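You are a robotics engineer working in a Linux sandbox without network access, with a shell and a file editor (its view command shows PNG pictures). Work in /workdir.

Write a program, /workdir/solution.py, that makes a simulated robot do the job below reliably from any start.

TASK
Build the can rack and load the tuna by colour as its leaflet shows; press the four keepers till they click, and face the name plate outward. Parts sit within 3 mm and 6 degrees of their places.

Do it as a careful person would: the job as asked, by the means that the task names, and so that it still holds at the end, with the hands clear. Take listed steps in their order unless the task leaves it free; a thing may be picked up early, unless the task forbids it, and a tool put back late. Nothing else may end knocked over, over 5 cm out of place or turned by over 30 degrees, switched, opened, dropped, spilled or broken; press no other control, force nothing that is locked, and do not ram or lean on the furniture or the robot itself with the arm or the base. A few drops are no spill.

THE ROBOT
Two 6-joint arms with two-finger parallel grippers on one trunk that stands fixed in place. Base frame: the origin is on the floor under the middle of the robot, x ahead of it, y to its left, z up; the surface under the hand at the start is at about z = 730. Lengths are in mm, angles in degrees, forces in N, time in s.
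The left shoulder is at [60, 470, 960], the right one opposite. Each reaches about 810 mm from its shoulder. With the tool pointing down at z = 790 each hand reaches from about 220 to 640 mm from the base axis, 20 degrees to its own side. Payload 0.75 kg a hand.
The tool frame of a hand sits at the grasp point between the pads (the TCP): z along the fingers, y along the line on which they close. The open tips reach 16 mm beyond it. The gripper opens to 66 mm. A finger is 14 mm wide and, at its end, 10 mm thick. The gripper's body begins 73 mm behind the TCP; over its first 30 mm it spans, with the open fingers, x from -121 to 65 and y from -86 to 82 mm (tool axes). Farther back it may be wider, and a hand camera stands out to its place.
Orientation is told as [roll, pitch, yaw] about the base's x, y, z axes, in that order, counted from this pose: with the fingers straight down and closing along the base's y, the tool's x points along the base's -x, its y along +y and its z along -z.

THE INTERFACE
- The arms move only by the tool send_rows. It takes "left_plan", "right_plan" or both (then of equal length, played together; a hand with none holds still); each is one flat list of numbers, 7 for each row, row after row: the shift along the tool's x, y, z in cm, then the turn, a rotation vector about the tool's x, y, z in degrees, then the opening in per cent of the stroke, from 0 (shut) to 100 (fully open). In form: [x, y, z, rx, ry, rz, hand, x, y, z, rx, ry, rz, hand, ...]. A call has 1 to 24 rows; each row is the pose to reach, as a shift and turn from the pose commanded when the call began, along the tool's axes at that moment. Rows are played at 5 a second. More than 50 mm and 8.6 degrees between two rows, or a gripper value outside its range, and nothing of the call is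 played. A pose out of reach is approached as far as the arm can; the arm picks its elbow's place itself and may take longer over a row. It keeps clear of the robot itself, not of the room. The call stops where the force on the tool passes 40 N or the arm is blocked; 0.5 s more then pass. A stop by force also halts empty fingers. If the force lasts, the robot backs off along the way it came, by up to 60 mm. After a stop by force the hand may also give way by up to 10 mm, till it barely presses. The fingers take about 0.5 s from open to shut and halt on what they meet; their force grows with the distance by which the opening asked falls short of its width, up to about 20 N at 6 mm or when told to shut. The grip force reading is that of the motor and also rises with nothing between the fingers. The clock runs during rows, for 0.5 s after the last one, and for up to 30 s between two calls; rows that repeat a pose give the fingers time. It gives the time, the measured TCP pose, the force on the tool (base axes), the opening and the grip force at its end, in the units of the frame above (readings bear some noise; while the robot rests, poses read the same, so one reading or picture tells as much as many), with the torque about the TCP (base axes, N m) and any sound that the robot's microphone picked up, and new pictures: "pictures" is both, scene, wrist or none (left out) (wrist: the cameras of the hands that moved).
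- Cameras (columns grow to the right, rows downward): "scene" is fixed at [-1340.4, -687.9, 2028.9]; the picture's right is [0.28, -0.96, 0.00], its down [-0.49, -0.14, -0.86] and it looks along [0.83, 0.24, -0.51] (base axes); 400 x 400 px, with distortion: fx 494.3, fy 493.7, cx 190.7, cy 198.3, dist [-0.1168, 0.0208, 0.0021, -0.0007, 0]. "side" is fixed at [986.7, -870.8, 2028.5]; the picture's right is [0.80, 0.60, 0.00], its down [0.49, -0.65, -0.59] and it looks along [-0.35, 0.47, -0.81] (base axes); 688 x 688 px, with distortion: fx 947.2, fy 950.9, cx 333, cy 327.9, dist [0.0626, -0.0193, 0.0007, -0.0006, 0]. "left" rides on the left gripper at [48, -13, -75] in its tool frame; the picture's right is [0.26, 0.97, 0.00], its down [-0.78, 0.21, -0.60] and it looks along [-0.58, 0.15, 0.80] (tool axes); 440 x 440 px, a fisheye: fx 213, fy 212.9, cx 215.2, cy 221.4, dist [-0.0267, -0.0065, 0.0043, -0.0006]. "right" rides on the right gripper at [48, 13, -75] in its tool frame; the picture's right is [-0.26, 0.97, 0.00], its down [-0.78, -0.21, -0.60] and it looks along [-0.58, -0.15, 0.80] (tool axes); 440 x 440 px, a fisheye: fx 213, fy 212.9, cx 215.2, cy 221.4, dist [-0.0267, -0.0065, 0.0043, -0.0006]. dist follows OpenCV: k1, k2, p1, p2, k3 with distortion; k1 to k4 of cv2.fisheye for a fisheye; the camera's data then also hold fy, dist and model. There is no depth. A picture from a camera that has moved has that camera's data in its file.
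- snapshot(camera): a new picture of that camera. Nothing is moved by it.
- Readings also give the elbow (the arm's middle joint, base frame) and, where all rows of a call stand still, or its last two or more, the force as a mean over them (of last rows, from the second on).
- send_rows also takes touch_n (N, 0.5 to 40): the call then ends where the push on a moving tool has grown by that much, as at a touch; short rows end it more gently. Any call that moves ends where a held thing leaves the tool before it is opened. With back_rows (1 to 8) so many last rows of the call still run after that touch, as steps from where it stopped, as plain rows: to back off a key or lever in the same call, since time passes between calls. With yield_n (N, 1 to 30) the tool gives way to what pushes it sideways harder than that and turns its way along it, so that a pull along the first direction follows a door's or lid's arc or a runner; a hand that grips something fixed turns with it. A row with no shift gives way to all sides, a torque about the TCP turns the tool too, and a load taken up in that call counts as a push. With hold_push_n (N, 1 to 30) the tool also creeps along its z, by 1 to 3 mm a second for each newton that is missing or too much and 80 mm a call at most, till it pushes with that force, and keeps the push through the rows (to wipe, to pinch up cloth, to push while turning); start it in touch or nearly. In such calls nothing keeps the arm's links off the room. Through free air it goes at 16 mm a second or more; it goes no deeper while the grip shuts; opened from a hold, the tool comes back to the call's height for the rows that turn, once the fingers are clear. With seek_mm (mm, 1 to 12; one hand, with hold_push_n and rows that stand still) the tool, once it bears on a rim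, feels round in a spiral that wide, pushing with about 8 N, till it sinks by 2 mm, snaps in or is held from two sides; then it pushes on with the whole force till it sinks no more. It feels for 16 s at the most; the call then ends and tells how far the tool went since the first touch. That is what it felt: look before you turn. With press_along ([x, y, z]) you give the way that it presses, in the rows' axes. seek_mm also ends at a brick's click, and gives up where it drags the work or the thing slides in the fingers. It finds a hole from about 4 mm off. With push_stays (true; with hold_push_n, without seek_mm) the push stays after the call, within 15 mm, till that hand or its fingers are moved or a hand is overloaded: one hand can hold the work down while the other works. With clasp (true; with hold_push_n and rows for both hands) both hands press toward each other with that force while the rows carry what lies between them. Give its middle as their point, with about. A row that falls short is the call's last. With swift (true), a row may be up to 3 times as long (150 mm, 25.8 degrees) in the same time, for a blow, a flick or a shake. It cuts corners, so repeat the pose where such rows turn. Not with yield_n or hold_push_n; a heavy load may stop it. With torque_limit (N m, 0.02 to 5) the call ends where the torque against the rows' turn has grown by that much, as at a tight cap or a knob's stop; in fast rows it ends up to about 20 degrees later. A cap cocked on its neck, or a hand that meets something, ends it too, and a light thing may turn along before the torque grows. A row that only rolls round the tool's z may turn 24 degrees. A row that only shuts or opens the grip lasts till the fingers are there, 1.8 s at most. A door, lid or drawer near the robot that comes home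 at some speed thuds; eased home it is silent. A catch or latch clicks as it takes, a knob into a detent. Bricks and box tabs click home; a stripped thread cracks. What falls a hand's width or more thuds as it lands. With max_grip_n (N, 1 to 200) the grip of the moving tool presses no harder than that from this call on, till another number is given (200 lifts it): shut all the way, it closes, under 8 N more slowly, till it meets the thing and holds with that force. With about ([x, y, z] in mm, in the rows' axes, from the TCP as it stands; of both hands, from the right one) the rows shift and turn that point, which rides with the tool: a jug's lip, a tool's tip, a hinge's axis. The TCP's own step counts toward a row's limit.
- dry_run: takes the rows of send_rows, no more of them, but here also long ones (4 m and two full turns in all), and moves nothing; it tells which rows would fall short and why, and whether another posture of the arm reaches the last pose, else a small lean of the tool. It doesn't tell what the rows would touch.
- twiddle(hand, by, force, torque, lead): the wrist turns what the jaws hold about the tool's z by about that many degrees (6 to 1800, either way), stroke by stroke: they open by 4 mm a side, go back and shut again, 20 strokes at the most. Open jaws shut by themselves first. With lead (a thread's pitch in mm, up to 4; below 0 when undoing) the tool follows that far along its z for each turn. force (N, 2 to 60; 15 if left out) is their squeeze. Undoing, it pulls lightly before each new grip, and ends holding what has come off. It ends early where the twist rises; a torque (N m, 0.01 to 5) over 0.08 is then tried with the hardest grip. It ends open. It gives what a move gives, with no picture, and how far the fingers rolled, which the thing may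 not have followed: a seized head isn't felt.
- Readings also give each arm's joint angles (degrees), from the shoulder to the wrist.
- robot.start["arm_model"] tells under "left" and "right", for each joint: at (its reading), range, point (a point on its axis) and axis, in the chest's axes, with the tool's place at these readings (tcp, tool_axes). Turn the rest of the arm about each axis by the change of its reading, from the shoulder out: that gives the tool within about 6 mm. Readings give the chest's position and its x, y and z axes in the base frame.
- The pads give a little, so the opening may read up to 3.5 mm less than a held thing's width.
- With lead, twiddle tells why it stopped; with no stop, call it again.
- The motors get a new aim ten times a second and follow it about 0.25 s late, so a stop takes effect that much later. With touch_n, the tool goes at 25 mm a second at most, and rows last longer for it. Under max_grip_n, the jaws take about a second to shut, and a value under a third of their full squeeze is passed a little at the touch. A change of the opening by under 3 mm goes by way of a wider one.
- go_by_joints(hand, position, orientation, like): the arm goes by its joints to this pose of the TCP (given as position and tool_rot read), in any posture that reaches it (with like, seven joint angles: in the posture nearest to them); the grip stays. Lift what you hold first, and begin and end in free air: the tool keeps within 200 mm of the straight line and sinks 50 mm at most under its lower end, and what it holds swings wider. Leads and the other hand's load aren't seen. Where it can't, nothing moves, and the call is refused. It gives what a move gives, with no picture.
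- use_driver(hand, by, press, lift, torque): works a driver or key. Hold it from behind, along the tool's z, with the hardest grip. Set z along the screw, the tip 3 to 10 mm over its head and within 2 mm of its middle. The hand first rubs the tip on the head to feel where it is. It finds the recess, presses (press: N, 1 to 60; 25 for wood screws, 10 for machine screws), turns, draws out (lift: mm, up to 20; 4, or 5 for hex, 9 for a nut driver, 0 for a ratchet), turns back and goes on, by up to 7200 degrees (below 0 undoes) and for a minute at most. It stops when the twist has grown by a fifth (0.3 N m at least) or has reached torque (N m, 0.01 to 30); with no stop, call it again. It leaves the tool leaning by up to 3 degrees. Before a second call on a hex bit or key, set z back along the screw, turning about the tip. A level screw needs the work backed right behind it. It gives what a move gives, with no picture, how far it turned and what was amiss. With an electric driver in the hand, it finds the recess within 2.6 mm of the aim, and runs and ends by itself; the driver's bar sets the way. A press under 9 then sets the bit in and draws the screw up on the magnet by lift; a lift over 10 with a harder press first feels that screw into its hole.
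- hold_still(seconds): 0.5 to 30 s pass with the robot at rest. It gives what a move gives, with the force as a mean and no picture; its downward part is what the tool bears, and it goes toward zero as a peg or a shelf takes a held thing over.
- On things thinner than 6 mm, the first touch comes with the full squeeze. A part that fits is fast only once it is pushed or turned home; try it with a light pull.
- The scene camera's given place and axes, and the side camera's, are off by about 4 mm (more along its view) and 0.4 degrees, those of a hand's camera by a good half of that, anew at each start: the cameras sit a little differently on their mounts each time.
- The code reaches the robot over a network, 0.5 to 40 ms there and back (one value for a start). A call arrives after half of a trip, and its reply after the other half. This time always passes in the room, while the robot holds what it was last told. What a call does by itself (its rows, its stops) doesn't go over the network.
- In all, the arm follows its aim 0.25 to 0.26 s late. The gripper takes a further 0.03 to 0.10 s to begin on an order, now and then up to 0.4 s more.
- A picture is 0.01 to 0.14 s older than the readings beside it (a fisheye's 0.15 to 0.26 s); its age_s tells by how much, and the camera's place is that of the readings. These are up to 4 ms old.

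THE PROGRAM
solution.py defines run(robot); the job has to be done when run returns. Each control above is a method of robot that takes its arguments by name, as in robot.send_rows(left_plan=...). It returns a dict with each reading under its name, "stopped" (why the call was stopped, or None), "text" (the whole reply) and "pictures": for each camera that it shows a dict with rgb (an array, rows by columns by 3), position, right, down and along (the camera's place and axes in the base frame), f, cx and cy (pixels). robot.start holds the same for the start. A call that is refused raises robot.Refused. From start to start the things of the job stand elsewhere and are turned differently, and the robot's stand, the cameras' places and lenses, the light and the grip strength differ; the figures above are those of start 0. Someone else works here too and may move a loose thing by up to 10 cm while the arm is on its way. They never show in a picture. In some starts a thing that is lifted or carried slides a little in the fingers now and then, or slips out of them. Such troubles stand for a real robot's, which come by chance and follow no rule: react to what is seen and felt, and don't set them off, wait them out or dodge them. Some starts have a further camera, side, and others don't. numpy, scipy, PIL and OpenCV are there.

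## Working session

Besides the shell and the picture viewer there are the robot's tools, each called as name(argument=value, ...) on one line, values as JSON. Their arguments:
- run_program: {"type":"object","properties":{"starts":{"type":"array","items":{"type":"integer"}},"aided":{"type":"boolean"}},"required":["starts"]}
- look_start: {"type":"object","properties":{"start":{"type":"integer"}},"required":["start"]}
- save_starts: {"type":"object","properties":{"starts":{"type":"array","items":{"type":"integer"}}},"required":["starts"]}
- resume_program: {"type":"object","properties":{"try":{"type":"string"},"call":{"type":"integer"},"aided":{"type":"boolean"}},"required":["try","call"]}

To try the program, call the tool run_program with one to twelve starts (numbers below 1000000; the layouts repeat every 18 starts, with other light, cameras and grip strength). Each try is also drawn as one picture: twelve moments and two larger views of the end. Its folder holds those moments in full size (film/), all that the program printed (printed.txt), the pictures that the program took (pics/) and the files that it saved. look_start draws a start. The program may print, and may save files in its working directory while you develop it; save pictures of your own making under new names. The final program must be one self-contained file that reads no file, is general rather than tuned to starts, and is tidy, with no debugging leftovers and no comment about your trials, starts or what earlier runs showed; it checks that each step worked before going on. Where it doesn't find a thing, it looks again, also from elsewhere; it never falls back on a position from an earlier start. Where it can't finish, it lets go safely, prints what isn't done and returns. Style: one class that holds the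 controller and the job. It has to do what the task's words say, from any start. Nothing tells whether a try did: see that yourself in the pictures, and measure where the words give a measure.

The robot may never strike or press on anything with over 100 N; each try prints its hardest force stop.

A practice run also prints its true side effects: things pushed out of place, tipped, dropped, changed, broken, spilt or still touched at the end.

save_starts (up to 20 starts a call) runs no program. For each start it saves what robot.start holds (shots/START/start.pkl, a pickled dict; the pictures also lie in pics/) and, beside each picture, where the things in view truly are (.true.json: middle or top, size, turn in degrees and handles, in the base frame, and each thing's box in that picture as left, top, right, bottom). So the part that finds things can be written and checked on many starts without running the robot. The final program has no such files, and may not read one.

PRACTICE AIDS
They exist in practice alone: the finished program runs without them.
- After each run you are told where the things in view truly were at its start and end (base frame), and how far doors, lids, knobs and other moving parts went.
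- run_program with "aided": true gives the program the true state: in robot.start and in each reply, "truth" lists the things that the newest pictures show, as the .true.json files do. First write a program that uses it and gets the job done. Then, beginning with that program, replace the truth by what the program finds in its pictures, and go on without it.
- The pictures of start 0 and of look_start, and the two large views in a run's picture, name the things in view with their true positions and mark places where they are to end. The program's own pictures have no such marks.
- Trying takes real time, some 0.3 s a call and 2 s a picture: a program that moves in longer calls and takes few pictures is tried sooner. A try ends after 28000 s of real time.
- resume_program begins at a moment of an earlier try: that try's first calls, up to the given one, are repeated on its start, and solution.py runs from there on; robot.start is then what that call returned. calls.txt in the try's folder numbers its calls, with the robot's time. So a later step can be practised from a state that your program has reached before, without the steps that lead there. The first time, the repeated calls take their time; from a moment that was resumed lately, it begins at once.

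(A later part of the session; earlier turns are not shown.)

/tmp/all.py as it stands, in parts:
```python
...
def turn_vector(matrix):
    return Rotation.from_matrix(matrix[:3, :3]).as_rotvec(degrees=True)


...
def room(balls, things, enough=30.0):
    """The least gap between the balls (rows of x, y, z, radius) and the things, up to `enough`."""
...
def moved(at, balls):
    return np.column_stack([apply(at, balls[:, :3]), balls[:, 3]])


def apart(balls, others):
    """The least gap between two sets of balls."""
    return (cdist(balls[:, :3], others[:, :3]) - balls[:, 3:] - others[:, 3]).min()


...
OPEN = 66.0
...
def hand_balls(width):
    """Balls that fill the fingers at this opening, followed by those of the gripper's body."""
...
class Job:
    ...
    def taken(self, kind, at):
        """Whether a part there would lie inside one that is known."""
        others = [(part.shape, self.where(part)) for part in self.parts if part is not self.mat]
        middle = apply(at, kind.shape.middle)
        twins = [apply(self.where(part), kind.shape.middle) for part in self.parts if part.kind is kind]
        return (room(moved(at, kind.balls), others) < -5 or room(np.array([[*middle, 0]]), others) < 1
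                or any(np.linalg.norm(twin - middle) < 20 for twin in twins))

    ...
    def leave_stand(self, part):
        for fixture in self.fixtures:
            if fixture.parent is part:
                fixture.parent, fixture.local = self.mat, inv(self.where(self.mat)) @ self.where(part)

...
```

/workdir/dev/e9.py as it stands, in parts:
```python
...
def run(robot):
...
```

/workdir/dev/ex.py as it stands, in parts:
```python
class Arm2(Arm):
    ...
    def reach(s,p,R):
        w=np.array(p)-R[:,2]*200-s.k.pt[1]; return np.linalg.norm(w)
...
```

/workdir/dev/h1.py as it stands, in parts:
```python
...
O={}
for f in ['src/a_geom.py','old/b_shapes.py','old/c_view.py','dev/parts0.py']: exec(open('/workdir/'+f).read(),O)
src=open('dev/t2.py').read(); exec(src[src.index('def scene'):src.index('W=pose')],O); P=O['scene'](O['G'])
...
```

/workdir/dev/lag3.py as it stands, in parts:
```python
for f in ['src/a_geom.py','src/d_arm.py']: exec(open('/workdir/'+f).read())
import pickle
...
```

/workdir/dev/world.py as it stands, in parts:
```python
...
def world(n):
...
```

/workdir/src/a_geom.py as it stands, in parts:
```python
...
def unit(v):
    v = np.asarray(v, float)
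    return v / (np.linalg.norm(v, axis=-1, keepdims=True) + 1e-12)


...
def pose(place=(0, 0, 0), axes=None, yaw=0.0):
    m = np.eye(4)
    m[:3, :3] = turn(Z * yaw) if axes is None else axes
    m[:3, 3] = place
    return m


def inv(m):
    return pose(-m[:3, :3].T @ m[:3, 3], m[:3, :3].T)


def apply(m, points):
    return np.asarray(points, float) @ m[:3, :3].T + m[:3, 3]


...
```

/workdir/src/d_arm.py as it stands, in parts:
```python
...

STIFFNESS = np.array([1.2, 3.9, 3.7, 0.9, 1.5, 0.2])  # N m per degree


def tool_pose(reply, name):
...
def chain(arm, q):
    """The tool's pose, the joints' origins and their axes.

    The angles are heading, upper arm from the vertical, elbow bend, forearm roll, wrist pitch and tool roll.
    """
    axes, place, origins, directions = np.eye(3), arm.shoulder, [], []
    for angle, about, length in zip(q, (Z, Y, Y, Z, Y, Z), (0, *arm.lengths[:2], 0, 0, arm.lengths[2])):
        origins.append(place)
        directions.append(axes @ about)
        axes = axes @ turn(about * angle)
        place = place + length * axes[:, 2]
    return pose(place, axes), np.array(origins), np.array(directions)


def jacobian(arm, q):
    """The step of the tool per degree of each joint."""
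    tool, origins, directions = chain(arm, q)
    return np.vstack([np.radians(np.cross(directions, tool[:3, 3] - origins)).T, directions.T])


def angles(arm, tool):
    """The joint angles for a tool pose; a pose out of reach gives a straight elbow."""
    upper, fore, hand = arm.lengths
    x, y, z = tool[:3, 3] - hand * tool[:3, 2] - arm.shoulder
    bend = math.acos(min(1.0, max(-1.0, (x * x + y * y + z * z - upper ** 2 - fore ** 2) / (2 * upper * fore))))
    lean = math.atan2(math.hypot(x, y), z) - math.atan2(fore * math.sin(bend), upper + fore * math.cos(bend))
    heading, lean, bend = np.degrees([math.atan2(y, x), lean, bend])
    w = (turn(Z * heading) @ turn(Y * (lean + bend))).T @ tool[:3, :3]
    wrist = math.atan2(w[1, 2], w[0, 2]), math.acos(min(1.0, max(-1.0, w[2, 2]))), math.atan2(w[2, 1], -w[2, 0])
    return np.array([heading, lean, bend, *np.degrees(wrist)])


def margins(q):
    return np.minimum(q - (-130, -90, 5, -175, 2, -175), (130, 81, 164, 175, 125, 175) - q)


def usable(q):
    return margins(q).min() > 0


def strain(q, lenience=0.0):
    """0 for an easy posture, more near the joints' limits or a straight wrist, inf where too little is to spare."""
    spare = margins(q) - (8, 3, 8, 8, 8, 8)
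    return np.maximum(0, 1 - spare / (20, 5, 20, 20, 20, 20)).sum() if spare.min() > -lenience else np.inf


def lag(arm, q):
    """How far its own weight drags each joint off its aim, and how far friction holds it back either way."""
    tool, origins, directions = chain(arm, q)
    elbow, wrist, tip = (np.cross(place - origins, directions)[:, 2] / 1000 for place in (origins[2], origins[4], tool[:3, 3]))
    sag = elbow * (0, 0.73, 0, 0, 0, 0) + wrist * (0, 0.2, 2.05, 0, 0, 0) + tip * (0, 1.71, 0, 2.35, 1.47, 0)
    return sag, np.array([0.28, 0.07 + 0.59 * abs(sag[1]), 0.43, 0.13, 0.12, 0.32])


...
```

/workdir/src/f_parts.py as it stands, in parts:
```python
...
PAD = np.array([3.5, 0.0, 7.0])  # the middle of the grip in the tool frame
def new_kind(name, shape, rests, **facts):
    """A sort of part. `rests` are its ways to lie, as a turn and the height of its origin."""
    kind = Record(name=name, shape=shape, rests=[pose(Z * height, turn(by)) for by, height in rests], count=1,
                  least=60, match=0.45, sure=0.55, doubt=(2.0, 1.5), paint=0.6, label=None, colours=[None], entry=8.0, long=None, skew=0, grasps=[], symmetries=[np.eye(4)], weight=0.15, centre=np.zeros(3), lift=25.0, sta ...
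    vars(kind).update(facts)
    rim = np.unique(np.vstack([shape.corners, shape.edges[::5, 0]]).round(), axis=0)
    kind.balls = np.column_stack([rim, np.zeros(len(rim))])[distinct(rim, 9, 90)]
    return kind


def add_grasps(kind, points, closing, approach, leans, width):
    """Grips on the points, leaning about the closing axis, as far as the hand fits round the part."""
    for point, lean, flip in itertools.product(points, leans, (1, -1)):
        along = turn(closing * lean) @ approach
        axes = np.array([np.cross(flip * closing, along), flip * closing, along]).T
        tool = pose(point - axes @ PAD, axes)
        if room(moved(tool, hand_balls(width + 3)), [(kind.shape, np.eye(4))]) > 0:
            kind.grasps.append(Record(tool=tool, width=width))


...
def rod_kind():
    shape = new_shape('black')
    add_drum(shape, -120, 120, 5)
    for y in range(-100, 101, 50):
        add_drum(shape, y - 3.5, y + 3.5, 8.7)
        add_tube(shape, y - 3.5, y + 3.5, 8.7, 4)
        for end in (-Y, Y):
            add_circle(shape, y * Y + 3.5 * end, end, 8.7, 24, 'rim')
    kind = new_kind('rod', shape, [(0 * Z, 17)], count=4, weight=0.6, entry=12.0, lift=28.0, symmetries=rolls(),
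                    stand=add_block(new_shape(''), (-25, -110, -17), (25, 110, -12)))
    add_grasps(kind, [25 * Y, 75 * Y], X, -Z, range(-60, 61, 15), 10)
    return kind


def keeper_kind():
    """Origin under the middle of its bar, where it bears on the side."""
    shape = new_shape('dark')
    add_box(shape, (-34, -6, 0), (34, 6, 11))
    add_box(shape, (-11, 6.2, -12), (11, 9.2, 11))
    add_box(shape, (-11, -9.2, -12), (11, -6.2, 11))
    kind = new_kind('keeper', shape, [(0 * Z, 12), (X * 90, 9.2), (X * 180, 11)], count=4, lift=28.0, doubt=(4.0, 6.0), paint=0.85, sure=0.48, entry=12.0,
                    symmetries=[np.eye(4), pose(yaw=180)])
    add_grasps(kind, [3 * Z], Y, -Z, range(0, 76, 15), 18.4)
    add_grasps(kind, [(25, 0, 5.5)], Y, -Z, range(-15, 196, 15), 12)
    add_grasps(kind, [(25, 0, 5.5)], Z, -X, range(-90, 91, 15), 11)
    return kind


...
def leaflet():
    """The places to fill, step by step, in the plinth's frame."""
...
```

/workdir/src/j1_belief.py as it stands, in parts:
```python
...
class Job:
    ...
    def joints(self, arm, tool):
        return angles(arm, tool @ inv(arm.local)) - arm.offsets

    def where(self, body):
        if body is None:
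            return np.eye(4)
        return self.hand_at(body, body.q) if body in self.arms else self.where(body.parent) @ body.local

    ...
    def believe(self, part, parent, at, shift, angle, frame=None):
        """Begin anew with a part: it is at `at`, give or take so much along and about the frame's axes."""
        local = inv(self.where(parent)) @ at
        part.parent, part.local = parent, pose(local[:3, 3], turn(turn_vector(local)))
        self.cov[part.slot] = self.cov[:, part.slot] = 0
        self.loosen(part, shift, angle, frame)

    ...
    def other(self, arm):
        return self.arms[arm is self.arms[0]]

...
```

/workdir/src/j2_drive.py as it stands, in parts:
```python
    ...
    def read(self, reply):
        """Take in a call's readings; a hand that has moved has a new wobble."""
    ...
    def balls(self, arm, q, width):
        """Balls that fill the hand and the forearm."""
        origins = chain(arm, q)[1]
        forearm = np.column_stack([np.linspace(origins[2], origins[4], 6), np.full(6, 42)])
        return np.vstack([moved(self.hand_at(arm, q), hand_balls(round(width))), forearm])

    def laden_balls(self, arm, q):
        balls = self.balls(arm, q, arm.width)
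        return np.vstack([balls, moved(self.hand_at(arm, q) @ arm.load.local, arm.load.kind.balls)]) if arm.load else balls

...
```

```bash
cd /workdir; cat src/j3_find.py src/j4_plan.py; cat dev/mock.py dev/world.py dev/p2.py dev/tools.py dev/build.py
```

```text
    # ------------------------------------------------------------ finding the parts

    def viewpoint(self, arm, target, distance, sight):
        """Cost and tool pose for a look at the target, as nearly along `sight` as the arm allows."""
        options = []
        for tilt, heading, roll in itertools.product(range(0, 61, 10), range(-80, 81, 20), range(-180, 180, 30)):
            axes = turn(Z * heading) @ turn(-Y * tilt) @ DOWN
            off = np.degrees(np.arccos(min(1, axes[:, 2] @ sight)))
            if off < 45 and (tilt or not heading):
                tool = pose(target - distance * axes[:, 2], axes @ turn(Z * roll) @ turn(Y * 12)) @ pose(-arm.mount[:3, 3])
                q = self.joints(arm, tool)
                options.append((off + 10 * strain(q) + 0.06 * np.abs(q - arm.q).max(), q, tool))
        things = self.things()
        options.sort(key=lambda option: option[0])
        return next(((cost, tool) for cost, q, tool in options
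                     if cost < np.inf and room(self.balls(arm, q, OPEN), things) > 25), (np.inf, None))

    def look_at(self, target, distance, tilt=20, heading=0, arms=None):
        """A view of the target by the empty hand that gets there best, or None."""
        sight = turn(Z * heading) @ turn(-Y * tilt) @ -Z
        options = [(*self.viewpoint(arm, target, distance, sight), arm) for arm in arms or self.arms if not arm.load]
        for cost, tool, arm in sorted(options, key=lambda option: option[0] - 0.02 * option[2].side * target[1]):
            arm.grip = OPEN
            if tool is not None and self.travel(arm, tool):
                return self.picture(arm)
        return None

    def floor(self, places):
        """The height of the ground at these places; nan where no part is looked for."""
        if self.mat is None:
            return np.full(len(places), TABLE + MAT)
        places = np.column_stack([places[:, :2], np.full(len(places), TABLE)])
        x, y = np.abs(apply(inv(self.where(self.mat)), places)[:, :2]).T - self.mat.shape.corners[-1, :2, None]
        heights = np.where(np.maximum(x, y) < 0, TABLE + MAT, np.where((x < 90) & (y < 170), TABLE, np.nan))
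        if self.plinth in self.parts:
            inside = np.abs(apply(inv(self.where(self.plinth)), places)[:, :2]) < self.plinth.shape.corners[-1, :2]
            heights += 20 * inside.all(axis=1)
        return heights

    def taken(self, kind, at):
        """Whether a part there would lie inside one that is known."""
        others = [(part.shape, self.where(part)) for part in self.parts if part is not self.mat]
        middle = apply(at, kind.shape.middle)
        twins = [apply(self.where(part), kind.shape.middle) for part in self.parts if part.kind is kind]
        return (room(moved(at, kind.balls), others) < -5 or room(np.array([[*middle, 0]]), others) < 1
                or any(np.linalg.norm(twin - middle) < 20 for twin in twins))

    def candidates(self, view, kind, rests, doubt):
        """Fits, best first, of parts of this kind that the view shows whole, resting in one of these ways."""
        camera, screens, fits = self.camera(view.arm), self.screens(view.arm, None), []
        root = np.kron(np.eye(2), camera[:3, :3].T) * np.r_[4, 4, doubt[0], doubt[1], doubt[1], 150 / kind.shape.radius]
        for rest in rests:
            for rough in sweep(view, kind.shape, rest, camera, self.floor, 2 * kind.count + 6):
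                at = inv(camera) @ rough
                if self.taken(kind, rough) or in_view(view, kind.shape, at, screens) < 0.7:
                    continue
                stand = [(kind.stand, at)] if kind.stand and rest is kind.rests[0] else []
                fit = fit_shape(view, kind.shape, at, root @ root.T, screens + stand)
                if fit.seen > kind.least and fit.merit > kind.sure and fit.paint > kind.paint and fit.weakest > 0.3:
                    fit.colour = None if kind.label is None else label_colour(view, kind.label, fit.at, screens)
                    at = camera @ fit.at
                    fit.at = pose((*at[:2, 3], rough[2, 3]), turn(Z * yaw_of(at[:3, :3] @ rough[:3, :3].T)) @ rough[:3, :3])
                    fit.stands = bool(stand)
                    fits += [fit] * (fit.colour in kind.colours)
        return sorted(fits, key=lambda fit: -fit.merit - 0.3 * fit.weakest)

    def discover(self, view, kind, any_way=False):
        """Add the parts of this kind that the view shows and that are not known yet."""
        found = []
        for fit in self.candidates(view, kind, kind.rests if any_way or not kind.stand else kind.rests[:1], kind.doubt):
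            if not self.taken(kind, fit.at) and len(found) < kind.count:
                part = self.add_part(kind, fit.at, (8, 8, kind.doubt[0]), (kind.doubt[1], kind.doubt[1], 4))
                part.colour = fit.colour
                if fit.stands:
                    self.fixtures.append(Record(shape=kind.stand, parent=part, local=np.eye(4)))
                if self.observe(view, part):
                    found.append(part)
                else:
                    self.forget(part)
        return found

    def forget(self, part):
        self.parts.remove(part)
        self.fixtures = [fixture for fixture in self.fixtures if fixture.parent is not part]

    def recognise(self, view):
        """Learn from all known things in the view; a loose part that is missed twice running is forgotten."""
        for part in list(self.parts):
            seen = self.observe(view, part) if part.parent not in self.arms else None
            part.misses = 0 if seen else part.misses + (seen is False)
            if part.misses >= 2 and part.parent is None and part not in (self.plinth, self.mat):
                self.forget(part)

    def find_plinth(self, near):
        kind = self.kinds['plinth']
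        if self.plinth:
            self.parts.remove(self.plinth)
        for x, y in ((0, 0), (-60, 0), (60, 0), (0, -120), (0, 120), (0, -240), (0, 240), (-120, 0)):
            view = self.look_at(np.array([near[0] + x, near[1] + y, TABLE + MAT]), 300, 10)
            for fit in self.candidates(view, kind, kind.rests, (10, 3))[:1] if view else []:
                if self.plinth is None:
                    self.plinth = self.add_part(kind, fit.at, 0, 0)
                else:
                    self.parts.insert(0, self.plinth)
                self.believe(self.plinth, None, fit.at, (15, 15, 0.5), (0.15, 0.15, 4), pose(fit.at[:3, 3]))
                if self.observe(view, self.plinth):
                    return view
                self.parts.remove(self.plinth)
        return None

    def lay_mat(self, view):
        """The mat lies across the table, somewhere under the plinth."""
        self.mat = self.add_part(mat_kind(), pose((*self.where(self.plinth)[:2, 3], TABLE + MAT)), (35, 20, 0.5), (0.1, 0.1, 1.5))
        self.fixtures.append(Record(shape=surroundings(), parent=self.mat, local=np.eye(4)))
        self.observe(view, self.mat)

    def lacking(self, names):
        return [self.kinds[name] for name in names if sum(part.kind.name == name for part in self.parts) < self.kinds[name].count]

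    def search(self, names, spots, any_way=False, enough=lambda: False):
        """Look at these spots of the mat until no part of the named kinds is lacking."""
        for spot, tilt, heading in spots:
            if enough() or not self.lacking(names):
                break
            view = self.look_at(apply(self.where(self.mat), (*spot, 0)), 270, tilt, heading)
            if view:
                self.recognise(view)
                for kind in self.lacking(names):
                    self.discover(view, kind, any_way)

    def inspect(self, part):
        """Find a loose part anew from close by, however it lies now; failing that, look round its place."""
        kind, target = part.kind, apply(self.where(part), part.shape.middle)
        found = []
        for distance, tilt, heading in ((110 + 1.4 * kind.shape.radius, 30, 0), (280, 10, 0), (280, 30, -50), (280, 30, 50)):
            view = self.look_at(target, distance, tilt, heading)
            if view:
                if part in self.parts:
                    self.leave_stand(part)
                    self.forget(part)
                self.recognise(view)
                found = self.discover(view, kind, True)
                if found:
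                    break
        for new in found:
            new.inspected = np.linalg.norm(apply(self.where(new), kind.shape.middle) - target) < 40 and distance < 280
        return found

    def leave_stand(self, part):
        for fixture in self.fixtures:
            if fixture.parent is part:
                fixture.parent, fixture.local = self.mat, inv(self.where(self.mat)) @ self.where(part)

    def check(self, arm, part, *others):
        """Take a picture and learn from it; the part may have shifted a little. Whether it was seen."""
        view = self.picture(arm)
        for other in others:
            self.observe(view, other)
        holder = part.parent if part.parent in self.arms else None
        for shift, angle in ((0.4, 0.6), (3, 6), (7, 20)):
            if holder:
                self.loosen(part, np.multiply(shift, (1, 0.2, 1)), np.multiply(angle, (0.2, 1, 0.2)), self.where(holder) @ pose(PAD))
            else:
                self.loosen(part, np.multiply(shift, (1, 1, 0.3)), np.multiply(angle, (0.2, 0.2, 0.4)), pose(self.where(part)[:3, 3]))
            seen = self.observe(view, part)
            if seen is not False:
                return seen
        return False

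    # ------------------------------------------------------------ choosing grasps

    def twist(self, kind, at, tool):
        """What it costs that the part's weight turns it between the fingers."""
        torque = np.cross(apply(at, kind.centre) - apply(tool, PAD), Z)
        return kind.weight * abs(torque @ tool[:3, 1]) / 15 + np.linalg.norm(torque) / 40

    def station(self, arm, part, at, grasp, things, skew, lenience=0.0):
        """The cheapest way for the arm to hold the part at `at`, or in a pose like it, with this grasp; or None.

        The tool may be turned by up to `skew` degrees toward the shoulder where that is needed to reach.
        """
        kind, options = part.kind, []
        for symmetry in kind.symmetries:
            exact = at @ symmetry @ grasp.tool
            outward = unit(np.cross(exact[:3, 2], exact[:3, 3] - arm.shoulder))
            for angle in range(0, skew + 1, 2) if exact[2, 2] < -0.15 else ():
                tool = pose(apply(exact, PAD), turn(outward * angle) @ exact[:3, :3]) @ pose(-PAD) if angle else exact
                q = self.joints(arm, tool)
                cost = strain(q, lenience) + 0.6 * angle
                if cost < np.inf:
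                    cost += self.twist(kind, at @ symmetry, tool) + 1 + tool[2, 2] + 0.002 * np.abs(q - arm.q).max()
                    options.append((cost, q, tool, symmetry))
                    break
        best = None
        for cost, q, tool, symmetry in sorted(options, key=lambda option: option[0]):
            if best and best.cost < cost:
                break
            stops = [self.joints(arm, stop) for stop in (tool @ pose(-45 * Z), shifted(tool, kind.lift * Z))]
            if max(strain(stop, lenience + 2) for stop in stops) == np.inf or np.abs(stops - q).max() > 35:
                continue
            for play in (22, 15, 10, 6):
                space = room(np.vstack([self.balls(arm, stop, grasp.width + play) for stop in (q, (q + stops[0]) / 2, *stops)]), things, 12)
                if space > 3 or play == 6:
                    break
            cost += 4 / (max(space, 0) + 1) + 6 / play
            if space > 0.5 - lenience / 2 and not (best and best.cost < cost):
                best = Record(arm=arm, grasp=grasp, cost=cost, symmetry=symmetry, play=play, tool=inv(at) @ tool)
        return best

    def stations(self, part, at, skew):
        things = self.things(part)
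        options = (self.station(arm, part, at, grasp, things, skew) for arm in self.arms for grasp in part.kind.grasps)
        return sorted(filter(None, options), key=lambda option: option.cost)

    def meeting(self, part, giver, given, taken, things):
        """The cheapest way to pass the part from the giver's grasp to the other hand's in the air; or None."""
        kind, taker, best = part.kind, self.other(giver), None
        held = moved(given.tool, hand_balls(round(given.width + 12)))
        middle = np.array([min(self.where(self.plinth)[0, 3] - 70, 470), 0, 950])
        for symmetry in kind.symmetries:
            grip = symmetry @ taken.tool
            line = (apply(given.tool, -200 * Z) - apply(grip, -200 * Z)) * giver.side
            if np.linalg.norm(line) < 220:
                continue
            space = min(apart(held, moved(grip @ pose(-back * Z), hand_balls(round(taken.width + 16)))) for back in (0, 20))
            crowding = 12 / (space + 1) + (400 - np.linalg.norm(line)) / 150 if space > 4 else np.inf
            if crowding >= (best.cost if best else np.inf):
                continue
            align = Rotation.align_vectors([Y], [line])[0].as_matrix()
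            for pitch in range(0, 360, 30):
                at = pose(middle, turn(Y * pitch) @ align) @ pose(-apply(grip, PAD))
                tools = (giver, at @ given.tool), (taker, at @ grip)
                qs = [self.joints(arm, tool @ pose(-back * Z)) for back in (0, 55) for arm, tool in tools]
                cost = crowding + sum(map(strain, qs)) / 2 + sum(self.twist(kind, at, tool) for _, tool in tools)
                cost += 0.002 * np.abs(qs[0] - giver.q).max()
                if cost < (best.cost if best else np.inf) and np.abs(np.subtract(qs[:2], qs[2:])).max() < 35:
                    balls = [self.balls(arm, q, OPEN) for (arm, _), q in zip(tools, qs)] + [moved(at, kind.balls)]
                    if room(np.vstack(balls), things) > 20:
                        best = Record(arm=taker, grasp=taken, cost=cost + 2, symmetry=symmetry, play=16, tool=grip, at=at)
        return best

    def plan(self, part, place):
        """The cheapest chain of steps that takes the part to its place: the hold on it, passes, the setting down."""
        kind, goal, things = part.kind, self.where(self.plinth) @ place.local, self.things(part)
        if part.parent in self.arms:
            grasp = Record(tool=inv(part.local), width=part.width)
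            starts = [Record(arm=part.parent, grasp=grasp, cost=0.0)]
            end = self.station(part.parent, part, goal, grasp, things, kind.skew, 3.0)
            if end:
                return [starts[0], end]
        else:
            starts = self.stations(part, self.where(part), 8)
        ends, passes = self.stations(part, goal, kind.skew), {}

        def passing(arm, given, taken):
            key = arm.name, id(given), id(taken)
            if key not in passes:
                passes[key] = self.meeting(part, arm, given, taken, things)
            return passes[key]

        def total(chain):
            return sum(step.cost for step in chain) if chain and all(chain) else np.inf

        pairs = sorted(itertools.product(starts, ends), key=total)
        best = next(([a, b] for a, b in pairs if a.arm is b.arm and a.grasp is b.grasp), None)
        for a, b in [(a, b) for a, b in pairs if a.arm is not b.arm][:600]:
            if a.cost + b.cost + 4 < total(best):
                best = min(best, [a, passing(a.arm, a.grasp, b.grasp), b], key=total)
        for a, b in [] if best else [(a, b) for a, b in pairs if a.arm is b.arm][:40]:
            for grasp in kind.grasps if a.cost + b.cost + 9 < total(best) else ():
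                there = passing(a.arm, a.grasp, grasp)
                best = min(best, there and [a, there, passing(there.arm, grasp, b.grasp), b], key=total)
        return best
class Mock:
    class Refused(Exception): pass
    def __init__(s,n):
        s.start=pickle.load(open(f'/workdir/shots/{n}/start.pkl','rb')); s.start['truth']=json.load(open(f'/workdir/shots/{n}/pics/000_scene.true.json'))['things']
        s.arms={k:new_arm(s.start,k) for k in ('left','right')}; s.t=0; s.calls=0; s.pics=0; s.rng=np.random.default_rng(n); s.width_of=lambda name,w: w
        for k,a in s.arms.items(): a.cmd=tool_pose(s.start,k); a.q=angles(a,a.cmd); a.w=66; a.asked=66
    def to(s,a,T,j):
        a.cmd=T; c=angles(a,T); assert c[2]>3,('reach',c); sag,play=lag(a,c); c=c+sag+j; a.q=np.clip(a.q,c-play,c+play)
    def reply(s):
        r={'stopped':None,'time':s.t,'text':''}; s.calls+=1
        for k,a in s.arms.items():
            T=chain(a,a.q)[0]; r[k+'_position']=T[:3,3].round(1); r[k+'_tool_rot']=Rotation.from_matrix(T[:3,:3]@DOWN).as_euler('xyz',degrees=True).round(1); r[k+'_width']=a.w; r[k+'_wrist_force']=[0,0,0]; r[k+'_ft_torque']=[0,0,0]
        return r
    def send_rows(s,**k):
        for n,a in s.arms.items():
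            if n+'_plan' in k:
                rows=np.reshape(k[n+'_plan'],(-1,7)); assert 1<=len(rows)<=24; c0=a.cmd; j=s.rng.uniform(-1,1,6)*[.05,.05,.05,.3,.3,.3]
                for r in rows:
                    T=c0@pose(r[:3]*10,turn(r[3:6])); g=gap(T,a.cmd); assert np.linalg.norm(g[:3])<50 and np.linalg.norm(g[3:])<8.6 and 0<=r[6]<=100,('row',g); s.to(a,T,j)
                    if abs(r[6]*.66-a.asked)>1e-6: a.asked=r[6]*.66; a.w=s.width_of(n,a.asked)
        s.t+=.5+.2*len(rows); return s.reply()
    def go_by_joints(s,hand,position,orientation,like=None):
        s.to(s.arms[hand],pose(position,Rotation.from_euler('xyz',orientation,degrees=True).as_matrix()@DOWN),0); s.t+=1; return s.reply()
    def snapshot(s,camera): s.pics+=1; return {'pictures':s.start['pictures']}
exec(open('/workdir/dev/tools.py').read()); exec(open('/workdir/dev/mock.py').read())
COL={(-162,-189):'green',(-162,-251):'blue',(-162,-313):'red',(-162,-375):'green',(-52,-189):'yellow',(-52,-251):'red',(-52,-313):'blue',(-52,-375):'yellow'}
def world(n):
    m=Mock(n); job=Job(m); T=m.start['truth']; p=[t for t in T if t['name']=='bamboo plinth'][0]; c=np.array(p['centre'])
    job.plinth=job.add_part(job.kinds['plinth'],pose((c[0],c[1],762),yaw=p['yaw']+90),1,1)
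    if n==3: c=c+(-20,14,0)
    job.mat=job.add_part(mat_kind(),pose((c[0]-42,c[1]-3,742)),1,1); job.fixtures.append(Record(shape=surroundings(),parent=job.mat,local=np.eye(4)))
    def add(name,x,y,yaw=0,rest=0,z=742,col=None):
        K=job.kinds[name]; q=job.add_part(K,pose((c[0]+x,c[1]+y,z),yaw=yaw)@K.rests[rest],1,1); q.colour=col
        if K.stand: job.fixtures.append(Record(shape=K.stand,parent=q,local=np.eye(4)))
    for x in (28,80): add('side',x,282,-90)
    for x in (-178,-138,-98,-58): add('rod',x,282)
    add('plate',-161,0,col='blue')
    for (x,y),col in COL.items(): add('can',x,y,col=col)
    r=np.random.default_rng(n)
    for k,(x,y,z) in enumerate(((25,-240,742),(-80,-460,730),(-205,-100,742),(110,-440,730))): add('keeper',x,y,r.uniform(0,360),(0,0,0,n%3)[k],z)
    return job
exec(open('/workdir/dev/world.py').read())
for n in map(int,sys.argv[1:]):
    job=world(n); out=[]; t0=time.time()
    for place in leaflet():
        t=time.time(); plans=[(job.plan(p,place),p) for p in job.parts if p.kind.name==place.name and p.parent is None and place.colour in (None,p.colour)]
        ok=[(sum(s.cost for s in pl),pl,p) for pl,p in plans if pl]
        if ok: c,pl,p=min(ok,key=lambda o:o[0]); out.append('%s:%s%.0f%s'%(place.name[:2],''.join(s.arm.name[0] for s in pl[:-1]).upper(),c,'!'*(len(plans)-len(ok))))
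        else: p=plans[0][1]; out.append('%s:NONE(%d,%d)'%(place.name[:2],len(job.stations(p,job.where(p),8)),len(job.stations(p,job.where(job.plinth)@place.local,p.kind.skew))))
        job.leave_stand(p); job.believe(p,job.plinth,job.where(job.plinth)@place.local,1,1)
    print(n,'%.0fs'%(time.time()-t0),*out,flush=True)
import json,glob,pickle,time,os,sys
open('/tmp/all.py','w').write(''.join(open(_f).read() for _f in sorted(glob.glob('/workdir/src/*.py')))); exec(compile(open('/tmp/all.py').read(),'/tmp/all.py','exec'))
np.set_printoptions(linewidth=220,suppress=True,precision=2)
sys.path.insert(0,'/workdir/dev')
from mont import mont
def loadpic(path):
    d=json.load(open(path+'.json')); d['rgb']=cv2.imread(path+'.png')[...,::-1]; return d
def readpose(p): return pose(p['position'],Rotation.from_matrix(np.array([p[k] for k in ('right','down','along')]).T).as_matrix())
def draw(v,items,scale=2,crop=None,others=(),gamma=.8,mask=True):
    im=cv2.resize((255*(v.rgb[...,::-1]/255)**gamma).astype(np.uint8),None,fx=scale,fy=scale,interpolation=cv2.INTER_CUBIC)
    if mask:
        c,_=cv2.findContours(cv2.resize(v.free.astype(np.uint8),None,fx=scale,fy=scale),cv2.RETR_LIST,cv2.CHAIN_APPROX_NONE); cv2.drawContours(im,c,-1,(255,128,0),1)
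    for k,(shape,at) in enumerate(items):
        rows=visible(v,shape,at,others)
        if not len(rows): continue
        for p,s in zip(project(v,apply(at,rows[:,0])),rows[:,2].any(axis=1)):
            cv2.circle(im,tuple((((p+.5)*scale-.5)*16).round().astype(int)),14,[(0,0,255),(255,0,255),(0,255,0),(0,128,255)][k%4] if s else (255,255,0),-1,cv2.LINE_AA,4)
    if crop: im=im[int(crop[0]*scale):int(crop[1]*scale),int(crop[2]*scale):int(crop[3]*scale)]
    return im
def mount(side):
    k=-1 if side=='left' else 1
    al=unit([-.5792,-.1543*k,.8004]); ri=unit([-.2575*k,.9663,0]); 
    return pose((48,13*k,-75),Rotation.from_matrix(np.array([ri,np.cross(al,ri),al]).T).as_matrix())
def calib(v,m,side,width=66):
    at=inv(m); S=spread(np.eye(4),(1.8,1.8,3.2),.2,at[:3,3]); f=fit_shape(v,finger_outline(width,1 if side=='left' else -1),at,S@S.T); return f
import sys,glob
parts=sorted(glob.glob('/workdir/src/*.py'))+sys.argv[1:]
open('/workdir/solution.py','w').write(''.join(open(p).read() for p in parts))
compile(open('/workdir/solution.py').read(),'solution.py','exec')
```

View /workdir/start0/pics/000_side.png

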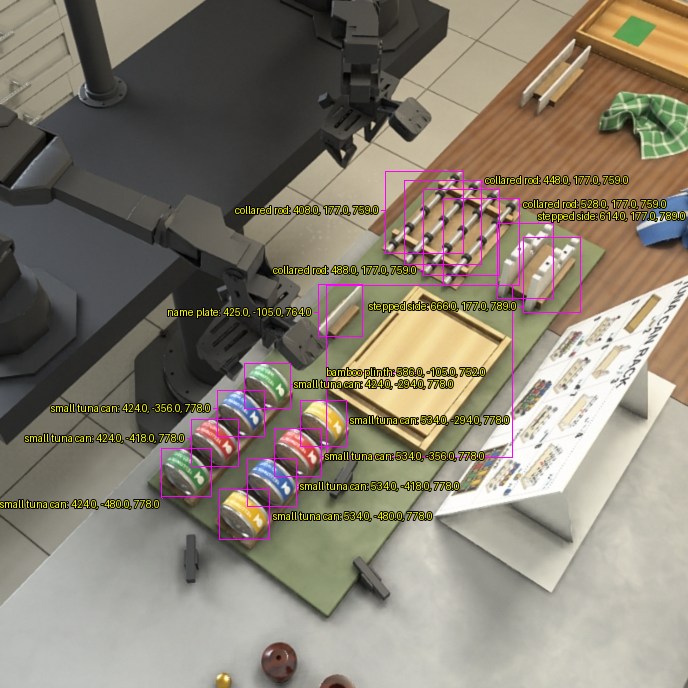

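```bash
cd /workdir; python - <<'EOF'
import re
def sub(path, old, new):
    s=open(path).read(); assert s.count(old)==1,(path,old[:40],s.count(old)); open(path,'w').write(s.replace(old,new))
s=open('src/d_arm.py').read()
a=s.index('def angles(arm, tool)'); b=s.index('def lag(arm, q)')
s=s[:a]+'''def angles(arm, tool):
    """The joint angles for a tool pose, or for an array of them; a pose out of reach gives a straight elbow."""
    upper, fore, hand = arm.lengths
    x, y, z = np.moveaxis(tool[..., :3, 3] - hand * tool[..., :3, 2] - arm.shoulder, -1, 0)
    bend = np.arccos(np.clip((x * x + y * y + z * z - upper ** 2 - fore ** 2) / (2 * upper * fore), -1, 1))
    lean = np.arctan2(np.hypot(x, y), z) - np.arctan2(fore * np.sin(bend), upper + fore * np.cos(bend))
    heading = np.arctan2(y, x)
    u, v, w = np.moveaxis(tool[..., :3, :3], (-2, -1), (0, 1))
    u, v = u * np.cos(heading) + v * np.sin(heading), v * np.cos(heading) - u * np.sin(heading)
    u, w = u * np.cos(lean + bend) - w * np.sin(lean + bend), w * np.cos(lean + bend) + u * np.sin(lean + bend)
    wrist = np.arctan2(v[2], u[2]), np.arccos(np.clip(w[2], -1, 1)), np.arctan2(w[1], -w[0])
    return np.degrees(np.stack([heading, lean, bend, *wrist], axis=-1))


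def margins(q):
    return np.minimum(q - (-130, -90, 5, -175, 2, -175), (130, 81, 164, 175, 125, 175) - q)


def usable(q):
    return margins(q).min() > 0


def strain(q, lenience=0.0):
    """0 for an easy posture, more near the joints' limits or a straight wrist, inf where too little is to spare."""
    spare = margins(q) - (8, 3, 8, 8, 8, 8)
    return np.where(spare.min(axis=-1) > -lenience, np.maximum(0, 1 - spare / (20, 5, 20, 20, 20, 20)).sum(axis=-1), np.inf)


'''+s[b:]
open('src/d_arm.py','w').write(s)
sub('src/a_geom.py','''def inv(m):''','''def turns(vectors):
    """An array of poses, each of which only turns by its rotation vector."""
    m = np.tile(np.eye(4), (*vectors.shape[:-1], 1, 1))
    m[..., :3, :3] = Rotation.from_rotvec(vectors.reshape(-1, 3), degrees=True).as_matrix().reshape(*vectors.shape, 3)
    return m


def inv(m):''')
sub('src/f_parts.py','''    vars(kind).update(facts)
''','''    vars(kind).update(facts)
    kind.symmetries = np.array(kind.symmetries)
''')
sub('src/f_parts.py','''def add_grasps(kind, points, closing, approach, leans, width):
    """Grips on the points, leaning about the closing axis, as far as the hand fits round the part."""''','''def add_grasps(kind, points, closing, approach, leans, width, short=0.0):
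    """Grips on the points, or so far short of them, leaning about the closing axis, as far as the hand fits."""''')
sub('src/f_parts.py','pose(point - axes @ PAD, axes)','pose(point - axes @ (PAD + short * Z), axes)')
sub('src/f_parts.py','''Z, -X, range(-90, 91, 15), 11)''','''Z, -X, range(-90, 91, 15), 11, 3.0)''')
sub('src/f_parts.py','''Y, -Z, range(-15, 196, 15), 12)''','''Y, -Z, range(-15, 196, 15), 12, 2.5)''')
EOF
cat > src/j4_plan.py <<'EOF'

    # ------------------------------------------------------------ choosing grasps

    def stations(self, arm, part, at, grasps, skew, lenience=0.0):
        """For each grasp, the cheapest way for the arm to hold the part at `at`, or in a pose like it.

        The tool may be turned by up to `skew` degrees away from the shoulder where that is needed to reach.
        """
        kind, things, skews = part.kind, self.things(part), np.arange(0, skew + 1, 2)
        exact = at @ kind.symmetries @ np.array([grasp.tool for grasp in grasps])[:, None]
        outward = unit(np.cross(Z, np.einsum('...ji,...j', exact[..., :3, :3], exact[..., :3, 3] - arm.shoulder)))
        tools = exact[:, :, None] @ pose(PAD) @ turns(outward[:, :, None] * skews[:, None]) @ pose(-PAD)
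        qs = self.joints(arm, np.stack([tools, tools @ pose(-45 * Z), pose(kind.lift * Z) @ tools], axis=-3))
        costs = strain(qs[..., 0, :], lenience) + 0.6 * skews + 1 + tools[..., 2, 2] + 0.002 * np.abs(qs[..., 0, :] - arm.q).max(axis=-1)
        costs[(tools[..., 2, 2] > -0.15) | np.isinf(strain(qs, lenience + 2).sum(axis=-1)) | (np.ptp(qs, axis=-2).max(axis=-1) > 40)] = np.inf
        found = []
        for grasp, tool, q, cost in zip(grasps, tools, qs, costs):
            cost, options = cost + twist(kind, grasp.tool, tool), []
            for n in np.argsort(cost.min(axis=1)):
                k = n, cost[n].argmin()
                if cost[k] + 0.9 >= min([option.cost for option in options], default=np.inf):
                    break
                for play in (22, 15, 10, 6):
                    balls = [self.balls(arm, stop, grasp.width + play) for stop in (*q[k], q[k][:2].mean(axis=0))]
                    space = room(np.vstack(balls), things, 12)
                    if space > 3 or space < play / -2:
                        break
                if space > 0.5 - lenience / 2:
                    options.append(Record(cost=cost[k] + 4 / (max(space, 0) + 1) + 6 / play, arm=arm, part=part, grasp=grasp,
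                                          symmetry=kind.symmetries[n], play=play, tool=inv(at) @ tool[k]))
            found += sorted(options, key=lambda option: option.cost)[:1]
        return found

    def meeting(self, kind, giver, given, taken, things):
        """The cheapest way to pass a part from the giver's grasp to the other hand's in the air; or None."""
        taker, grips = self.other(giver), kind.symmetries @ taken.tool
        lines = (given.tool - grips)[:, :3] @ (0, 0, -200, 1) * giver.side
        wide = np.linalg.norm(lines, axis=1)
        if wide.max() < 220:
            return None
        level = turns(unit(np.cross(lines, Y)) * np.degrees(np.arccos(unit(lines)[:, 1:2].clip(-1, 1))))
        ats = turns(np.outer(range(0, 360, 30), Y))[:, None] @ level
        ats[..., :3, 3] = (min(self.where(self.plinth)[0, 3] - 70, 470), 0, 950) - (ats @ grips @ (*PAD, 1))[..., :3]
        costs, qs = np.where(wide < 220, np.inf, (400 - wide) / 150), []
        for arm, tools, grasp in ((giver, ats @ given.tool, given), (taker, ats @ grips, taken)):
            near, far = self.joints(arm, np.array([tools, tools @ pose(-55 * Z)]))
            costs = costs + (strain(near) + strain(far)) / 2 + twist(kind, grasp.tool, tools)
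            costs[np.abs(near - far).max(axis=-1) > 35] = np.inf
            qs.append(near)
        costs += 0.002 * np.abs(qs[0] - giver.q).max(axis=-1)
        held, best = moved(given.tool, hand_balls(round(given.width + 12))), Record(cost=np.inf)
        for n in np.argsort(costs.min(axis=0)):
            k = costs[:, n].argmin(), n
            if costs[k] + 2.4 >= best.cost:
                break
            space = min(apart(held, moved(grips[n] @ pose(-back * Z), hand_balls(round(taken.width + 16)))) for back in (0, 20))
            cost = costs[k] + 2 + 12 / (space + 1) if space > 4 else np.inf
            if cost < best.cost:
                balls = [self.balls(giver, qs[0][k], OPEN), self.balls(taker, qs[1][k], OPEN), moved(ats[k], kind.balls)]
                if room(np.vstack(balls), things) > 20:
                    best = Record(cost=cost, arm=taker, grasp=taken, symmetry=kind.symmetries[n], play=16, tool=grips[n], at=ats[k])
        return best if best.cost < np.inf else None

    def plan(self, parts, place):
        """The cheapest chain of steps that takes one of the parts to the place: the hold, passes, the setting down."""
        part, kind, goal = parts[0], parts[0].kind, self.where(self.plinth) @ place.local
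        if part.parent in self.arms:
            starts = [Record(cost=0.0, arm=part.parent, part=part, grasp=Record(tool=inv(part.local), width=part.width))]
            for end in self.stations(part.parent, part, goal, [starts[0].grasp], kind.skew, 3.0):
                return [starts[0], end]
        else:
            starts = [start for part in parts for arm in self.arms for start in self.stations(arm, part, self.where(part), kind.grasps, 8)]
        ends = [end for arm in self.arms for end in self.stations(arm, part, goal, kind.grasps, kind.skew)]
        things, passes = self.things(), {}

        def passing(arm, given, taken):
            key = arm.name, id(given), id(taken)
            if key not in passes:
                passes[key] = self.meeting(kind, arm, given, taken, things)
            return passes[key]

        def total(chain):
            return sum(step.cost for step in chain) if chain and all(chain) else np.inf

        pairs = sorted(itertools.product(starts, ends), key=total)
        best = next(([a, b] for a, b in pairs if a.arm is b.arm and a.grasp is b.grasp), None)
        for a, b in [(a, b) for a, b in pairs if a.arm is not b.arm][:1500]:
            if a.cost + b.cost + 4 < total(best):
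                best = min(best, [a, passing(a.arm, a.grasp, b.grasp), b], key=total)
        for a, b in [] if best else [(a, b) for a, b in pairs if a.arm is b.arm][:40]:
            for grasp in kind.grasps if a.cost + b.cost + 9 < total(best) else ():
                there = passing(a.arm, a.grasp, grasp)
                best = min(best, there and [a, there, passing(there.arm, grasp, b.grasp), b], key=total)
        return best
EOF
cat >> src/f_parts.py <<'EOF'


def twist(kind, grip, tools):
    """What it costs that the weight of a part, gripped so, turns it between the fingers at these tool poses."""
    torque = np.cross(apply(inv(grip), kind.centre) - PAD, tools[..., 2, :3])
    return kind.weight * np.abs(torque[..., 1]) / 15 + np.linalg.norm(torque, axis=-1) / 40
EOF
cat > dev/p2.py <<'EOF'
exec(open('/workdir/dev/world.py').read())
for n in map(int,sys.argv[1:]):
    job=world(n); out=[]; t0=time.time()
    for place in leaflet():
        t=time.time(); c=[p for p in job.parts if p.kind.name==place.name and p.parent is None and place.colour in (None,p.colour)]
        pl=job.plan(c,place)
        if pl: p=pl[0].part; out.append('%s:%s%.0f'%(place.name[:2],''.join(s.arm.name[0] for s in pl[:-1]).upper(),sum(s.cost for s in pl)))
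        else: p=c[0]; out.append('%s:NONE(%d,%d)'%(place.name[:2],sum(len(job.stations(a,p,job.where(p),p.kind.grasps,8)) for a in job.arms),sum(len(job.stations(a,p,job.where(job.plinth)@place.local,p.kind.grasps,p.kind.skew)) for a in job.arms)))
        if time.time()-t>3: out[-1]+='[%.0fs]'%(time.time()-t)
        job.leave_stand(p); job.believe(p,job.plinth,job.where(job.plinth)@place.local,1,1)
    print(n,'%.0fs'%(time.time()-t0),*out,flush=True)
EOF
export OMP_NUM_THREADS=1 OPENBLAS_NUM_THREADS=1; (timeout 280 python dev/p2.py 10 0 > /tmp/a.txt 2>&1 &); sleep 1; timeout 280 python dev/p2.py 5 3 2>&1 | tail; cat /tmp/a.txt
```

```text
5 142s si:LR11 si:L2 ro:L8[41s] ro:L6[33s] ro:L7[25s] ro:L6[15s] ke:RL8 ke:R2 ke:RL8 ke:NONE(0,9) pl:R4[4s] ca:R3 ca:R7 ca:R5 ca:R5 ca:R2 ca:R6 ca:R4 ca:R4
10 150s si:LR10[3s] si:L2 ro:L5[43s] ro:L5[33s] ro:L5[26s] ro:L6[15s] ke:L2 ke:R2 ke:RL8 ke:R2 pl:L4[4s] ca:RL6 ca:RL8 ca:R6 ca:R5 ca:R3 ca:RL9 ca:R5 ca:R5
0 117s si:LR16 si:NONE(0,3) ro:LR8[32s] ro:LR8[28s] ro:LR8[24s] ro:L7[14s] ke:NONE(7,0) ke:R2 ke:R4 ke:R2 pl:R4 ca:R3 ca:R6 ca:R5 ca:R5 ca:R2 ca:R6 ca:R4 ca:R4
```

```bash
cd /workdir; cat /tmp/a.txt | tail -1; cat > /tmp/prof.py <<'EOF'
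exec(open('/workdir/dev/world.py').read())
import cProfile,pstats
job=world(5); place=leaflet()[2]; c=[p for p in job.parts if p.kind.name=='rod'][:1]
print({k:(len(v.grasps),len(v.balls)) for k,v in job.kinds.items()})
cProfile.run('pl=job.plan(c,place)','/tmp/p.out'); pstats.Stats('/tmp/p.out').sort_stats('cumtime').print_stats(8)
EOF
OMP_NUM_THREADS=1 python /tmp/prof.py | grep -v '^$' | cut -c1-150
```

```text
0 117s si:LR16 si:NONE(0,3) ro:LR8[32s] ro:LR8[28s] ro:LR8[24s] ro:L7[14s] ke:NONE(7,0) ke:R2 ke:R4 ke:R2 pl:R4 ca:R3 ca:R6 ca:R5 ca:R5 ca:R2 ca:R6 ca:R4 ca:R4
{'plinth': (0, 90), 'side': (103, 90), 'rod': (27, 44), 'can': (4, 26), 'keeper': (68, 34), 'plate': (100, 29)}
Mon Dec 21 12:28:56 2026    /tmp/p.out
         1299376 function calls (1299099 primitive calls) in 12.788 seconds
   Ordered by: cumulative time
   List reduced from 123 to 8 due to restriction <8>
   ncalls  tottime  percall  cumtime  percall filename:lineno(function)
        1    0.000    0.000   12.788   12.788 {built-in method builtins.exec}
        1    0.000    0.000   12.788   12.788 <string>:1(<module>)
        1    0.002    0.002   12.788   12.788 /tmp/all.py:1303(plan)
        4    0.106    0.026   12.777    3.194 /tmp/all.py:1243(stations)
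     5624    0.175    0.000    7.665    0.001 /tmp/all.py:1017(balls)
    11248    1.860    0.000    6.321    0.001 /tmp/all.py:504(chain)
     1406    3.180    0.002    4.771    0.003 /tmp/all.py:192(room)
    67504    0.299    0.000    3.930    0.000 /tmp/all.py:24(turn)
```

```bash
cd /workdir; cat > dev/ed.py <<'EOF'
def sub(path, old, new):
    path='/workdir/src/'+path+'.py' if '/' not in path else path
    s=open(path).read(); assert s.count(old)==1,(path,old[:50],s.count(old)); open(path,'w').write(s.replace(old,new))
def span(path, a, b, new):
    path='/workdir/src/'+path+'.py' if '/' not in path else path
    s=open(path).read(); i=s.index(a); j=s.index(b,i) if b else len(s); open(path,'w').write(s[:i]+new+s[j:])
EOF
python - <<'EOF'
exec(open('dev/ed.py').read())
span('d_arm','    axes, place, origins, directions = np.eye(3)','def jacobian','''    axes, frames = np.eye(3), []
    for pitches, c, s in zip(PITCHES, np.cos(np.radians(q)).tolist(), np.sin(np.radians(q)).tolist()):
        axes = axes @ (((c, 0, s), (0, 1, 0), (-s, 0, c)) if pitches else ((c, -s, 0), (s, c, 0), (0, 0, 1)))
        frames.append(axes)
    frames = np.array(frames)
    elbow, wrist, tcp = arm.shoulder + np.cumsum(frames[(1, 2, 5), :, 2] * arm.lengths[:, None], axis=0)
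    origins = np.array([arm.shoulder, arm.shoulder, elbow, wrist, wrist, wrist])
    return pose(tcp, axes), origins, np.where(PITCHES[:, None], frames[..., 1], frames[..., 2])


''')
sub('d_arm','# N m per degree\n','# N m per degree\nPITCHES = np.array([False, True, True, False, True, False])\n')
span('j2_drive','        origins = chain(arm, q)[1]\n        forearm','    def laden_balls','''        tool, origins, _ = chain(arm, q + arm.offsets)
        forearm = np.column_stack([origins[2] + np.outer(np.arange(6) / 5, origins[4] - origins[2]), np.full(6, 42)])
        return np.vstack([moved(tool @ arm.local, hand_balls(round(width))), forearm])

''')
sub('j4_plan','for n in np.argsort(cost.min(axis=1)):','for n in np.argsort(cost.min(axis=1))[:10]:')
sub('j4_plan','if cost[k] + 0.9 >=','if cost[k] + 1.2 >=')
sub('j4_plan','kind.grasps, 8)]','kind.grasps, 16)]')
sub('f_parts',"sure=0.48, entry=12.0,","sure=0.48, entry=12.0, skew=8,")
sub('f_parts',"    add_grasps(kind, [25 * Y, 75 * Y], X, -Z, range(-60, 61, 15), 10)","    add_grasps(kind, [25 * Y, 75 * Y], X, -Z, range(-60, 61, 20), 10)")
s=open('dev/p2.py').read().replace('p.kind.grasps,8)','p.kind.grasps,16)').replace("sum(s.cost for s in pl)))","sum(s.cost for s in pl))+''.join('/%.0f'%k if k>1 else '' for k in [np.linalg.norm(turn_vector(inv(s.symmetry@s.grasp.tool)@s.tool)) for s in (pl[0],pl[-1])]))")
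open('dev/p2.py','w').write(s)
EOF
export OMP_NUM_THREADS=1 OPENBLAS_NUM_THREADS=1; (timeout 400 python dev/p2.py 0 4 12 > /tmp/a.txt 2>&1 &); sleep 1; timeout 400 python dev/p2.py 3 5 16 2>&1 | tail; cat /tmp/a.txt
```

```text
3 40s si:L2 si:LR9 ro:L5[9s] ro:L6[7s] ro:NONE(5,0)[6s] ro:LR16 ke:R2 ke:L2 ke:R2 ke:RL10 pl:NONE(112,0) ca:R2 ca:R5 ca:R5 ca:R7 ca:NONE(4,0) ca:R5 ca:NONE(4,0) ca:RL11
5 36s si:LR11 si:L2 ro:L7[9s] ro:L7[7s] ro:L7[5s] ro:L6[3s] ke:RL8 ke:R2 ke:RL8 ke:NONE(0,9) pl:R4 ca:R3 ca:R7 ca:R5 ca:R5 ca:R2 ca:R6 ca:R4 ca:R4
16 32s si:LR13/2 si:L7/6 ro:LR8[9s] ro:L7[7s] ro:L7[5s] ro:L6 ke:RL8 ke:R3 ke:RL12/4 ke:NONE(0,9) pl:R4 ca:R4 ca:RL10 ca:R5 ca:R5 ca:R2 ca:R7 ca:R5 ca:R4
0 37s si:LR16 si:L18/10 ro:LR8[10s] ro:LR8[8s] ro:LR9[5s] ro:L8[3s] ke:RL14/8 ke:R2 ke:R5 ke:R2 pl:R4 ca:R3 ca:R6 ca:R5 ca:R5 ca:R2 ca:R6 ca:R4 ca:R4
4 32s si:NONE(65,42) si:L8/8 ro:LR8[9s] ro:L7[7s] ro:L7[4s] ro:L7 ke:RL8 ke:R5/4 ke:RL9 ke:R2 pl:R4 ca:R3 ca:RL10 ca:R5 ca:R5 ca:R2 ca:R7 ca:R5 ca:R5
12 35s si:NONE(67,45) si:L7/6 ro:LR8[9s] ro:L7[7s] ro:L7[4s] ro:L7 ke:RL8 ke:R2 ke:RL8 ke:R7/6 pl:R4 ca:R3 ca:RL10 ca:R5 ca:R5 ca:R2 ca:R6 ca:R5 ca:R4
```

```bash
cd /workdir
python - <<'EOF'
exec(open('dev/tools.py').read())
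im=cv2.imread('runs/005_start9/pics/005_right.png'); im2=cv2.imread('start0/pics/000_side.png')
g=(255*(im/255)**.55).astype(np.uint8)
cv2.imwrite('v/k.png',cv2.resize(g,None,fx=2,fy=2,interpolation=cv2.INTER_CUBIC))
EOF
ls runs/010_start0; cat runs/010_start0/calls.txt | tail -4 | cut -c1-300; cat dev/mont.py
```

```text
calls.txt
film
film.png
log.pkl
pics
printed.txt
solution.py
18 31.5 s snapshot
19 33.6 s send_rows
20 33.7 s snapshot
21 38.1 s send_rows
import sys,cv2,numpy as np
def mont(ims,cols,out,scale=1,labels=None):
    o=[]
    for i,im in enumerate(ims):
        if isinstance(im,str):
            lab=im.split('/')[-1][:-4]; im=cv2.imread(im)
        else: lab=labels[i] if labels else str(i)
        im=cv2.resize(im,None,fx=scale,fy=scale,interpolation=cv2.INTER_CUBIC) if scale!=1 else im.copy()
        cv2.putText(im,lab,(3,14),0,0.5,(0,255,255),1); o.append(im)
    h=max(i.shape[0] for i in o); w=max(i.shape[1] for i in o)
    o=[cv2.copyMakeBorder(i,0,h-i.shape[0],0,w-i.shape[1],0) for i in o]
    while len(o)%cols: o.append(np.zeros_like(o[0]))
    cv2.imwrite(out,np.vstack([np.hstack(o[i:i+cols]) for i in range(0,len(o),cols)]))
if __name__=='__main__': mont(sys.argv[3:],int(sys.argv[1]),'/workdir/v/a.png',float(sys.argv[2]))
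```

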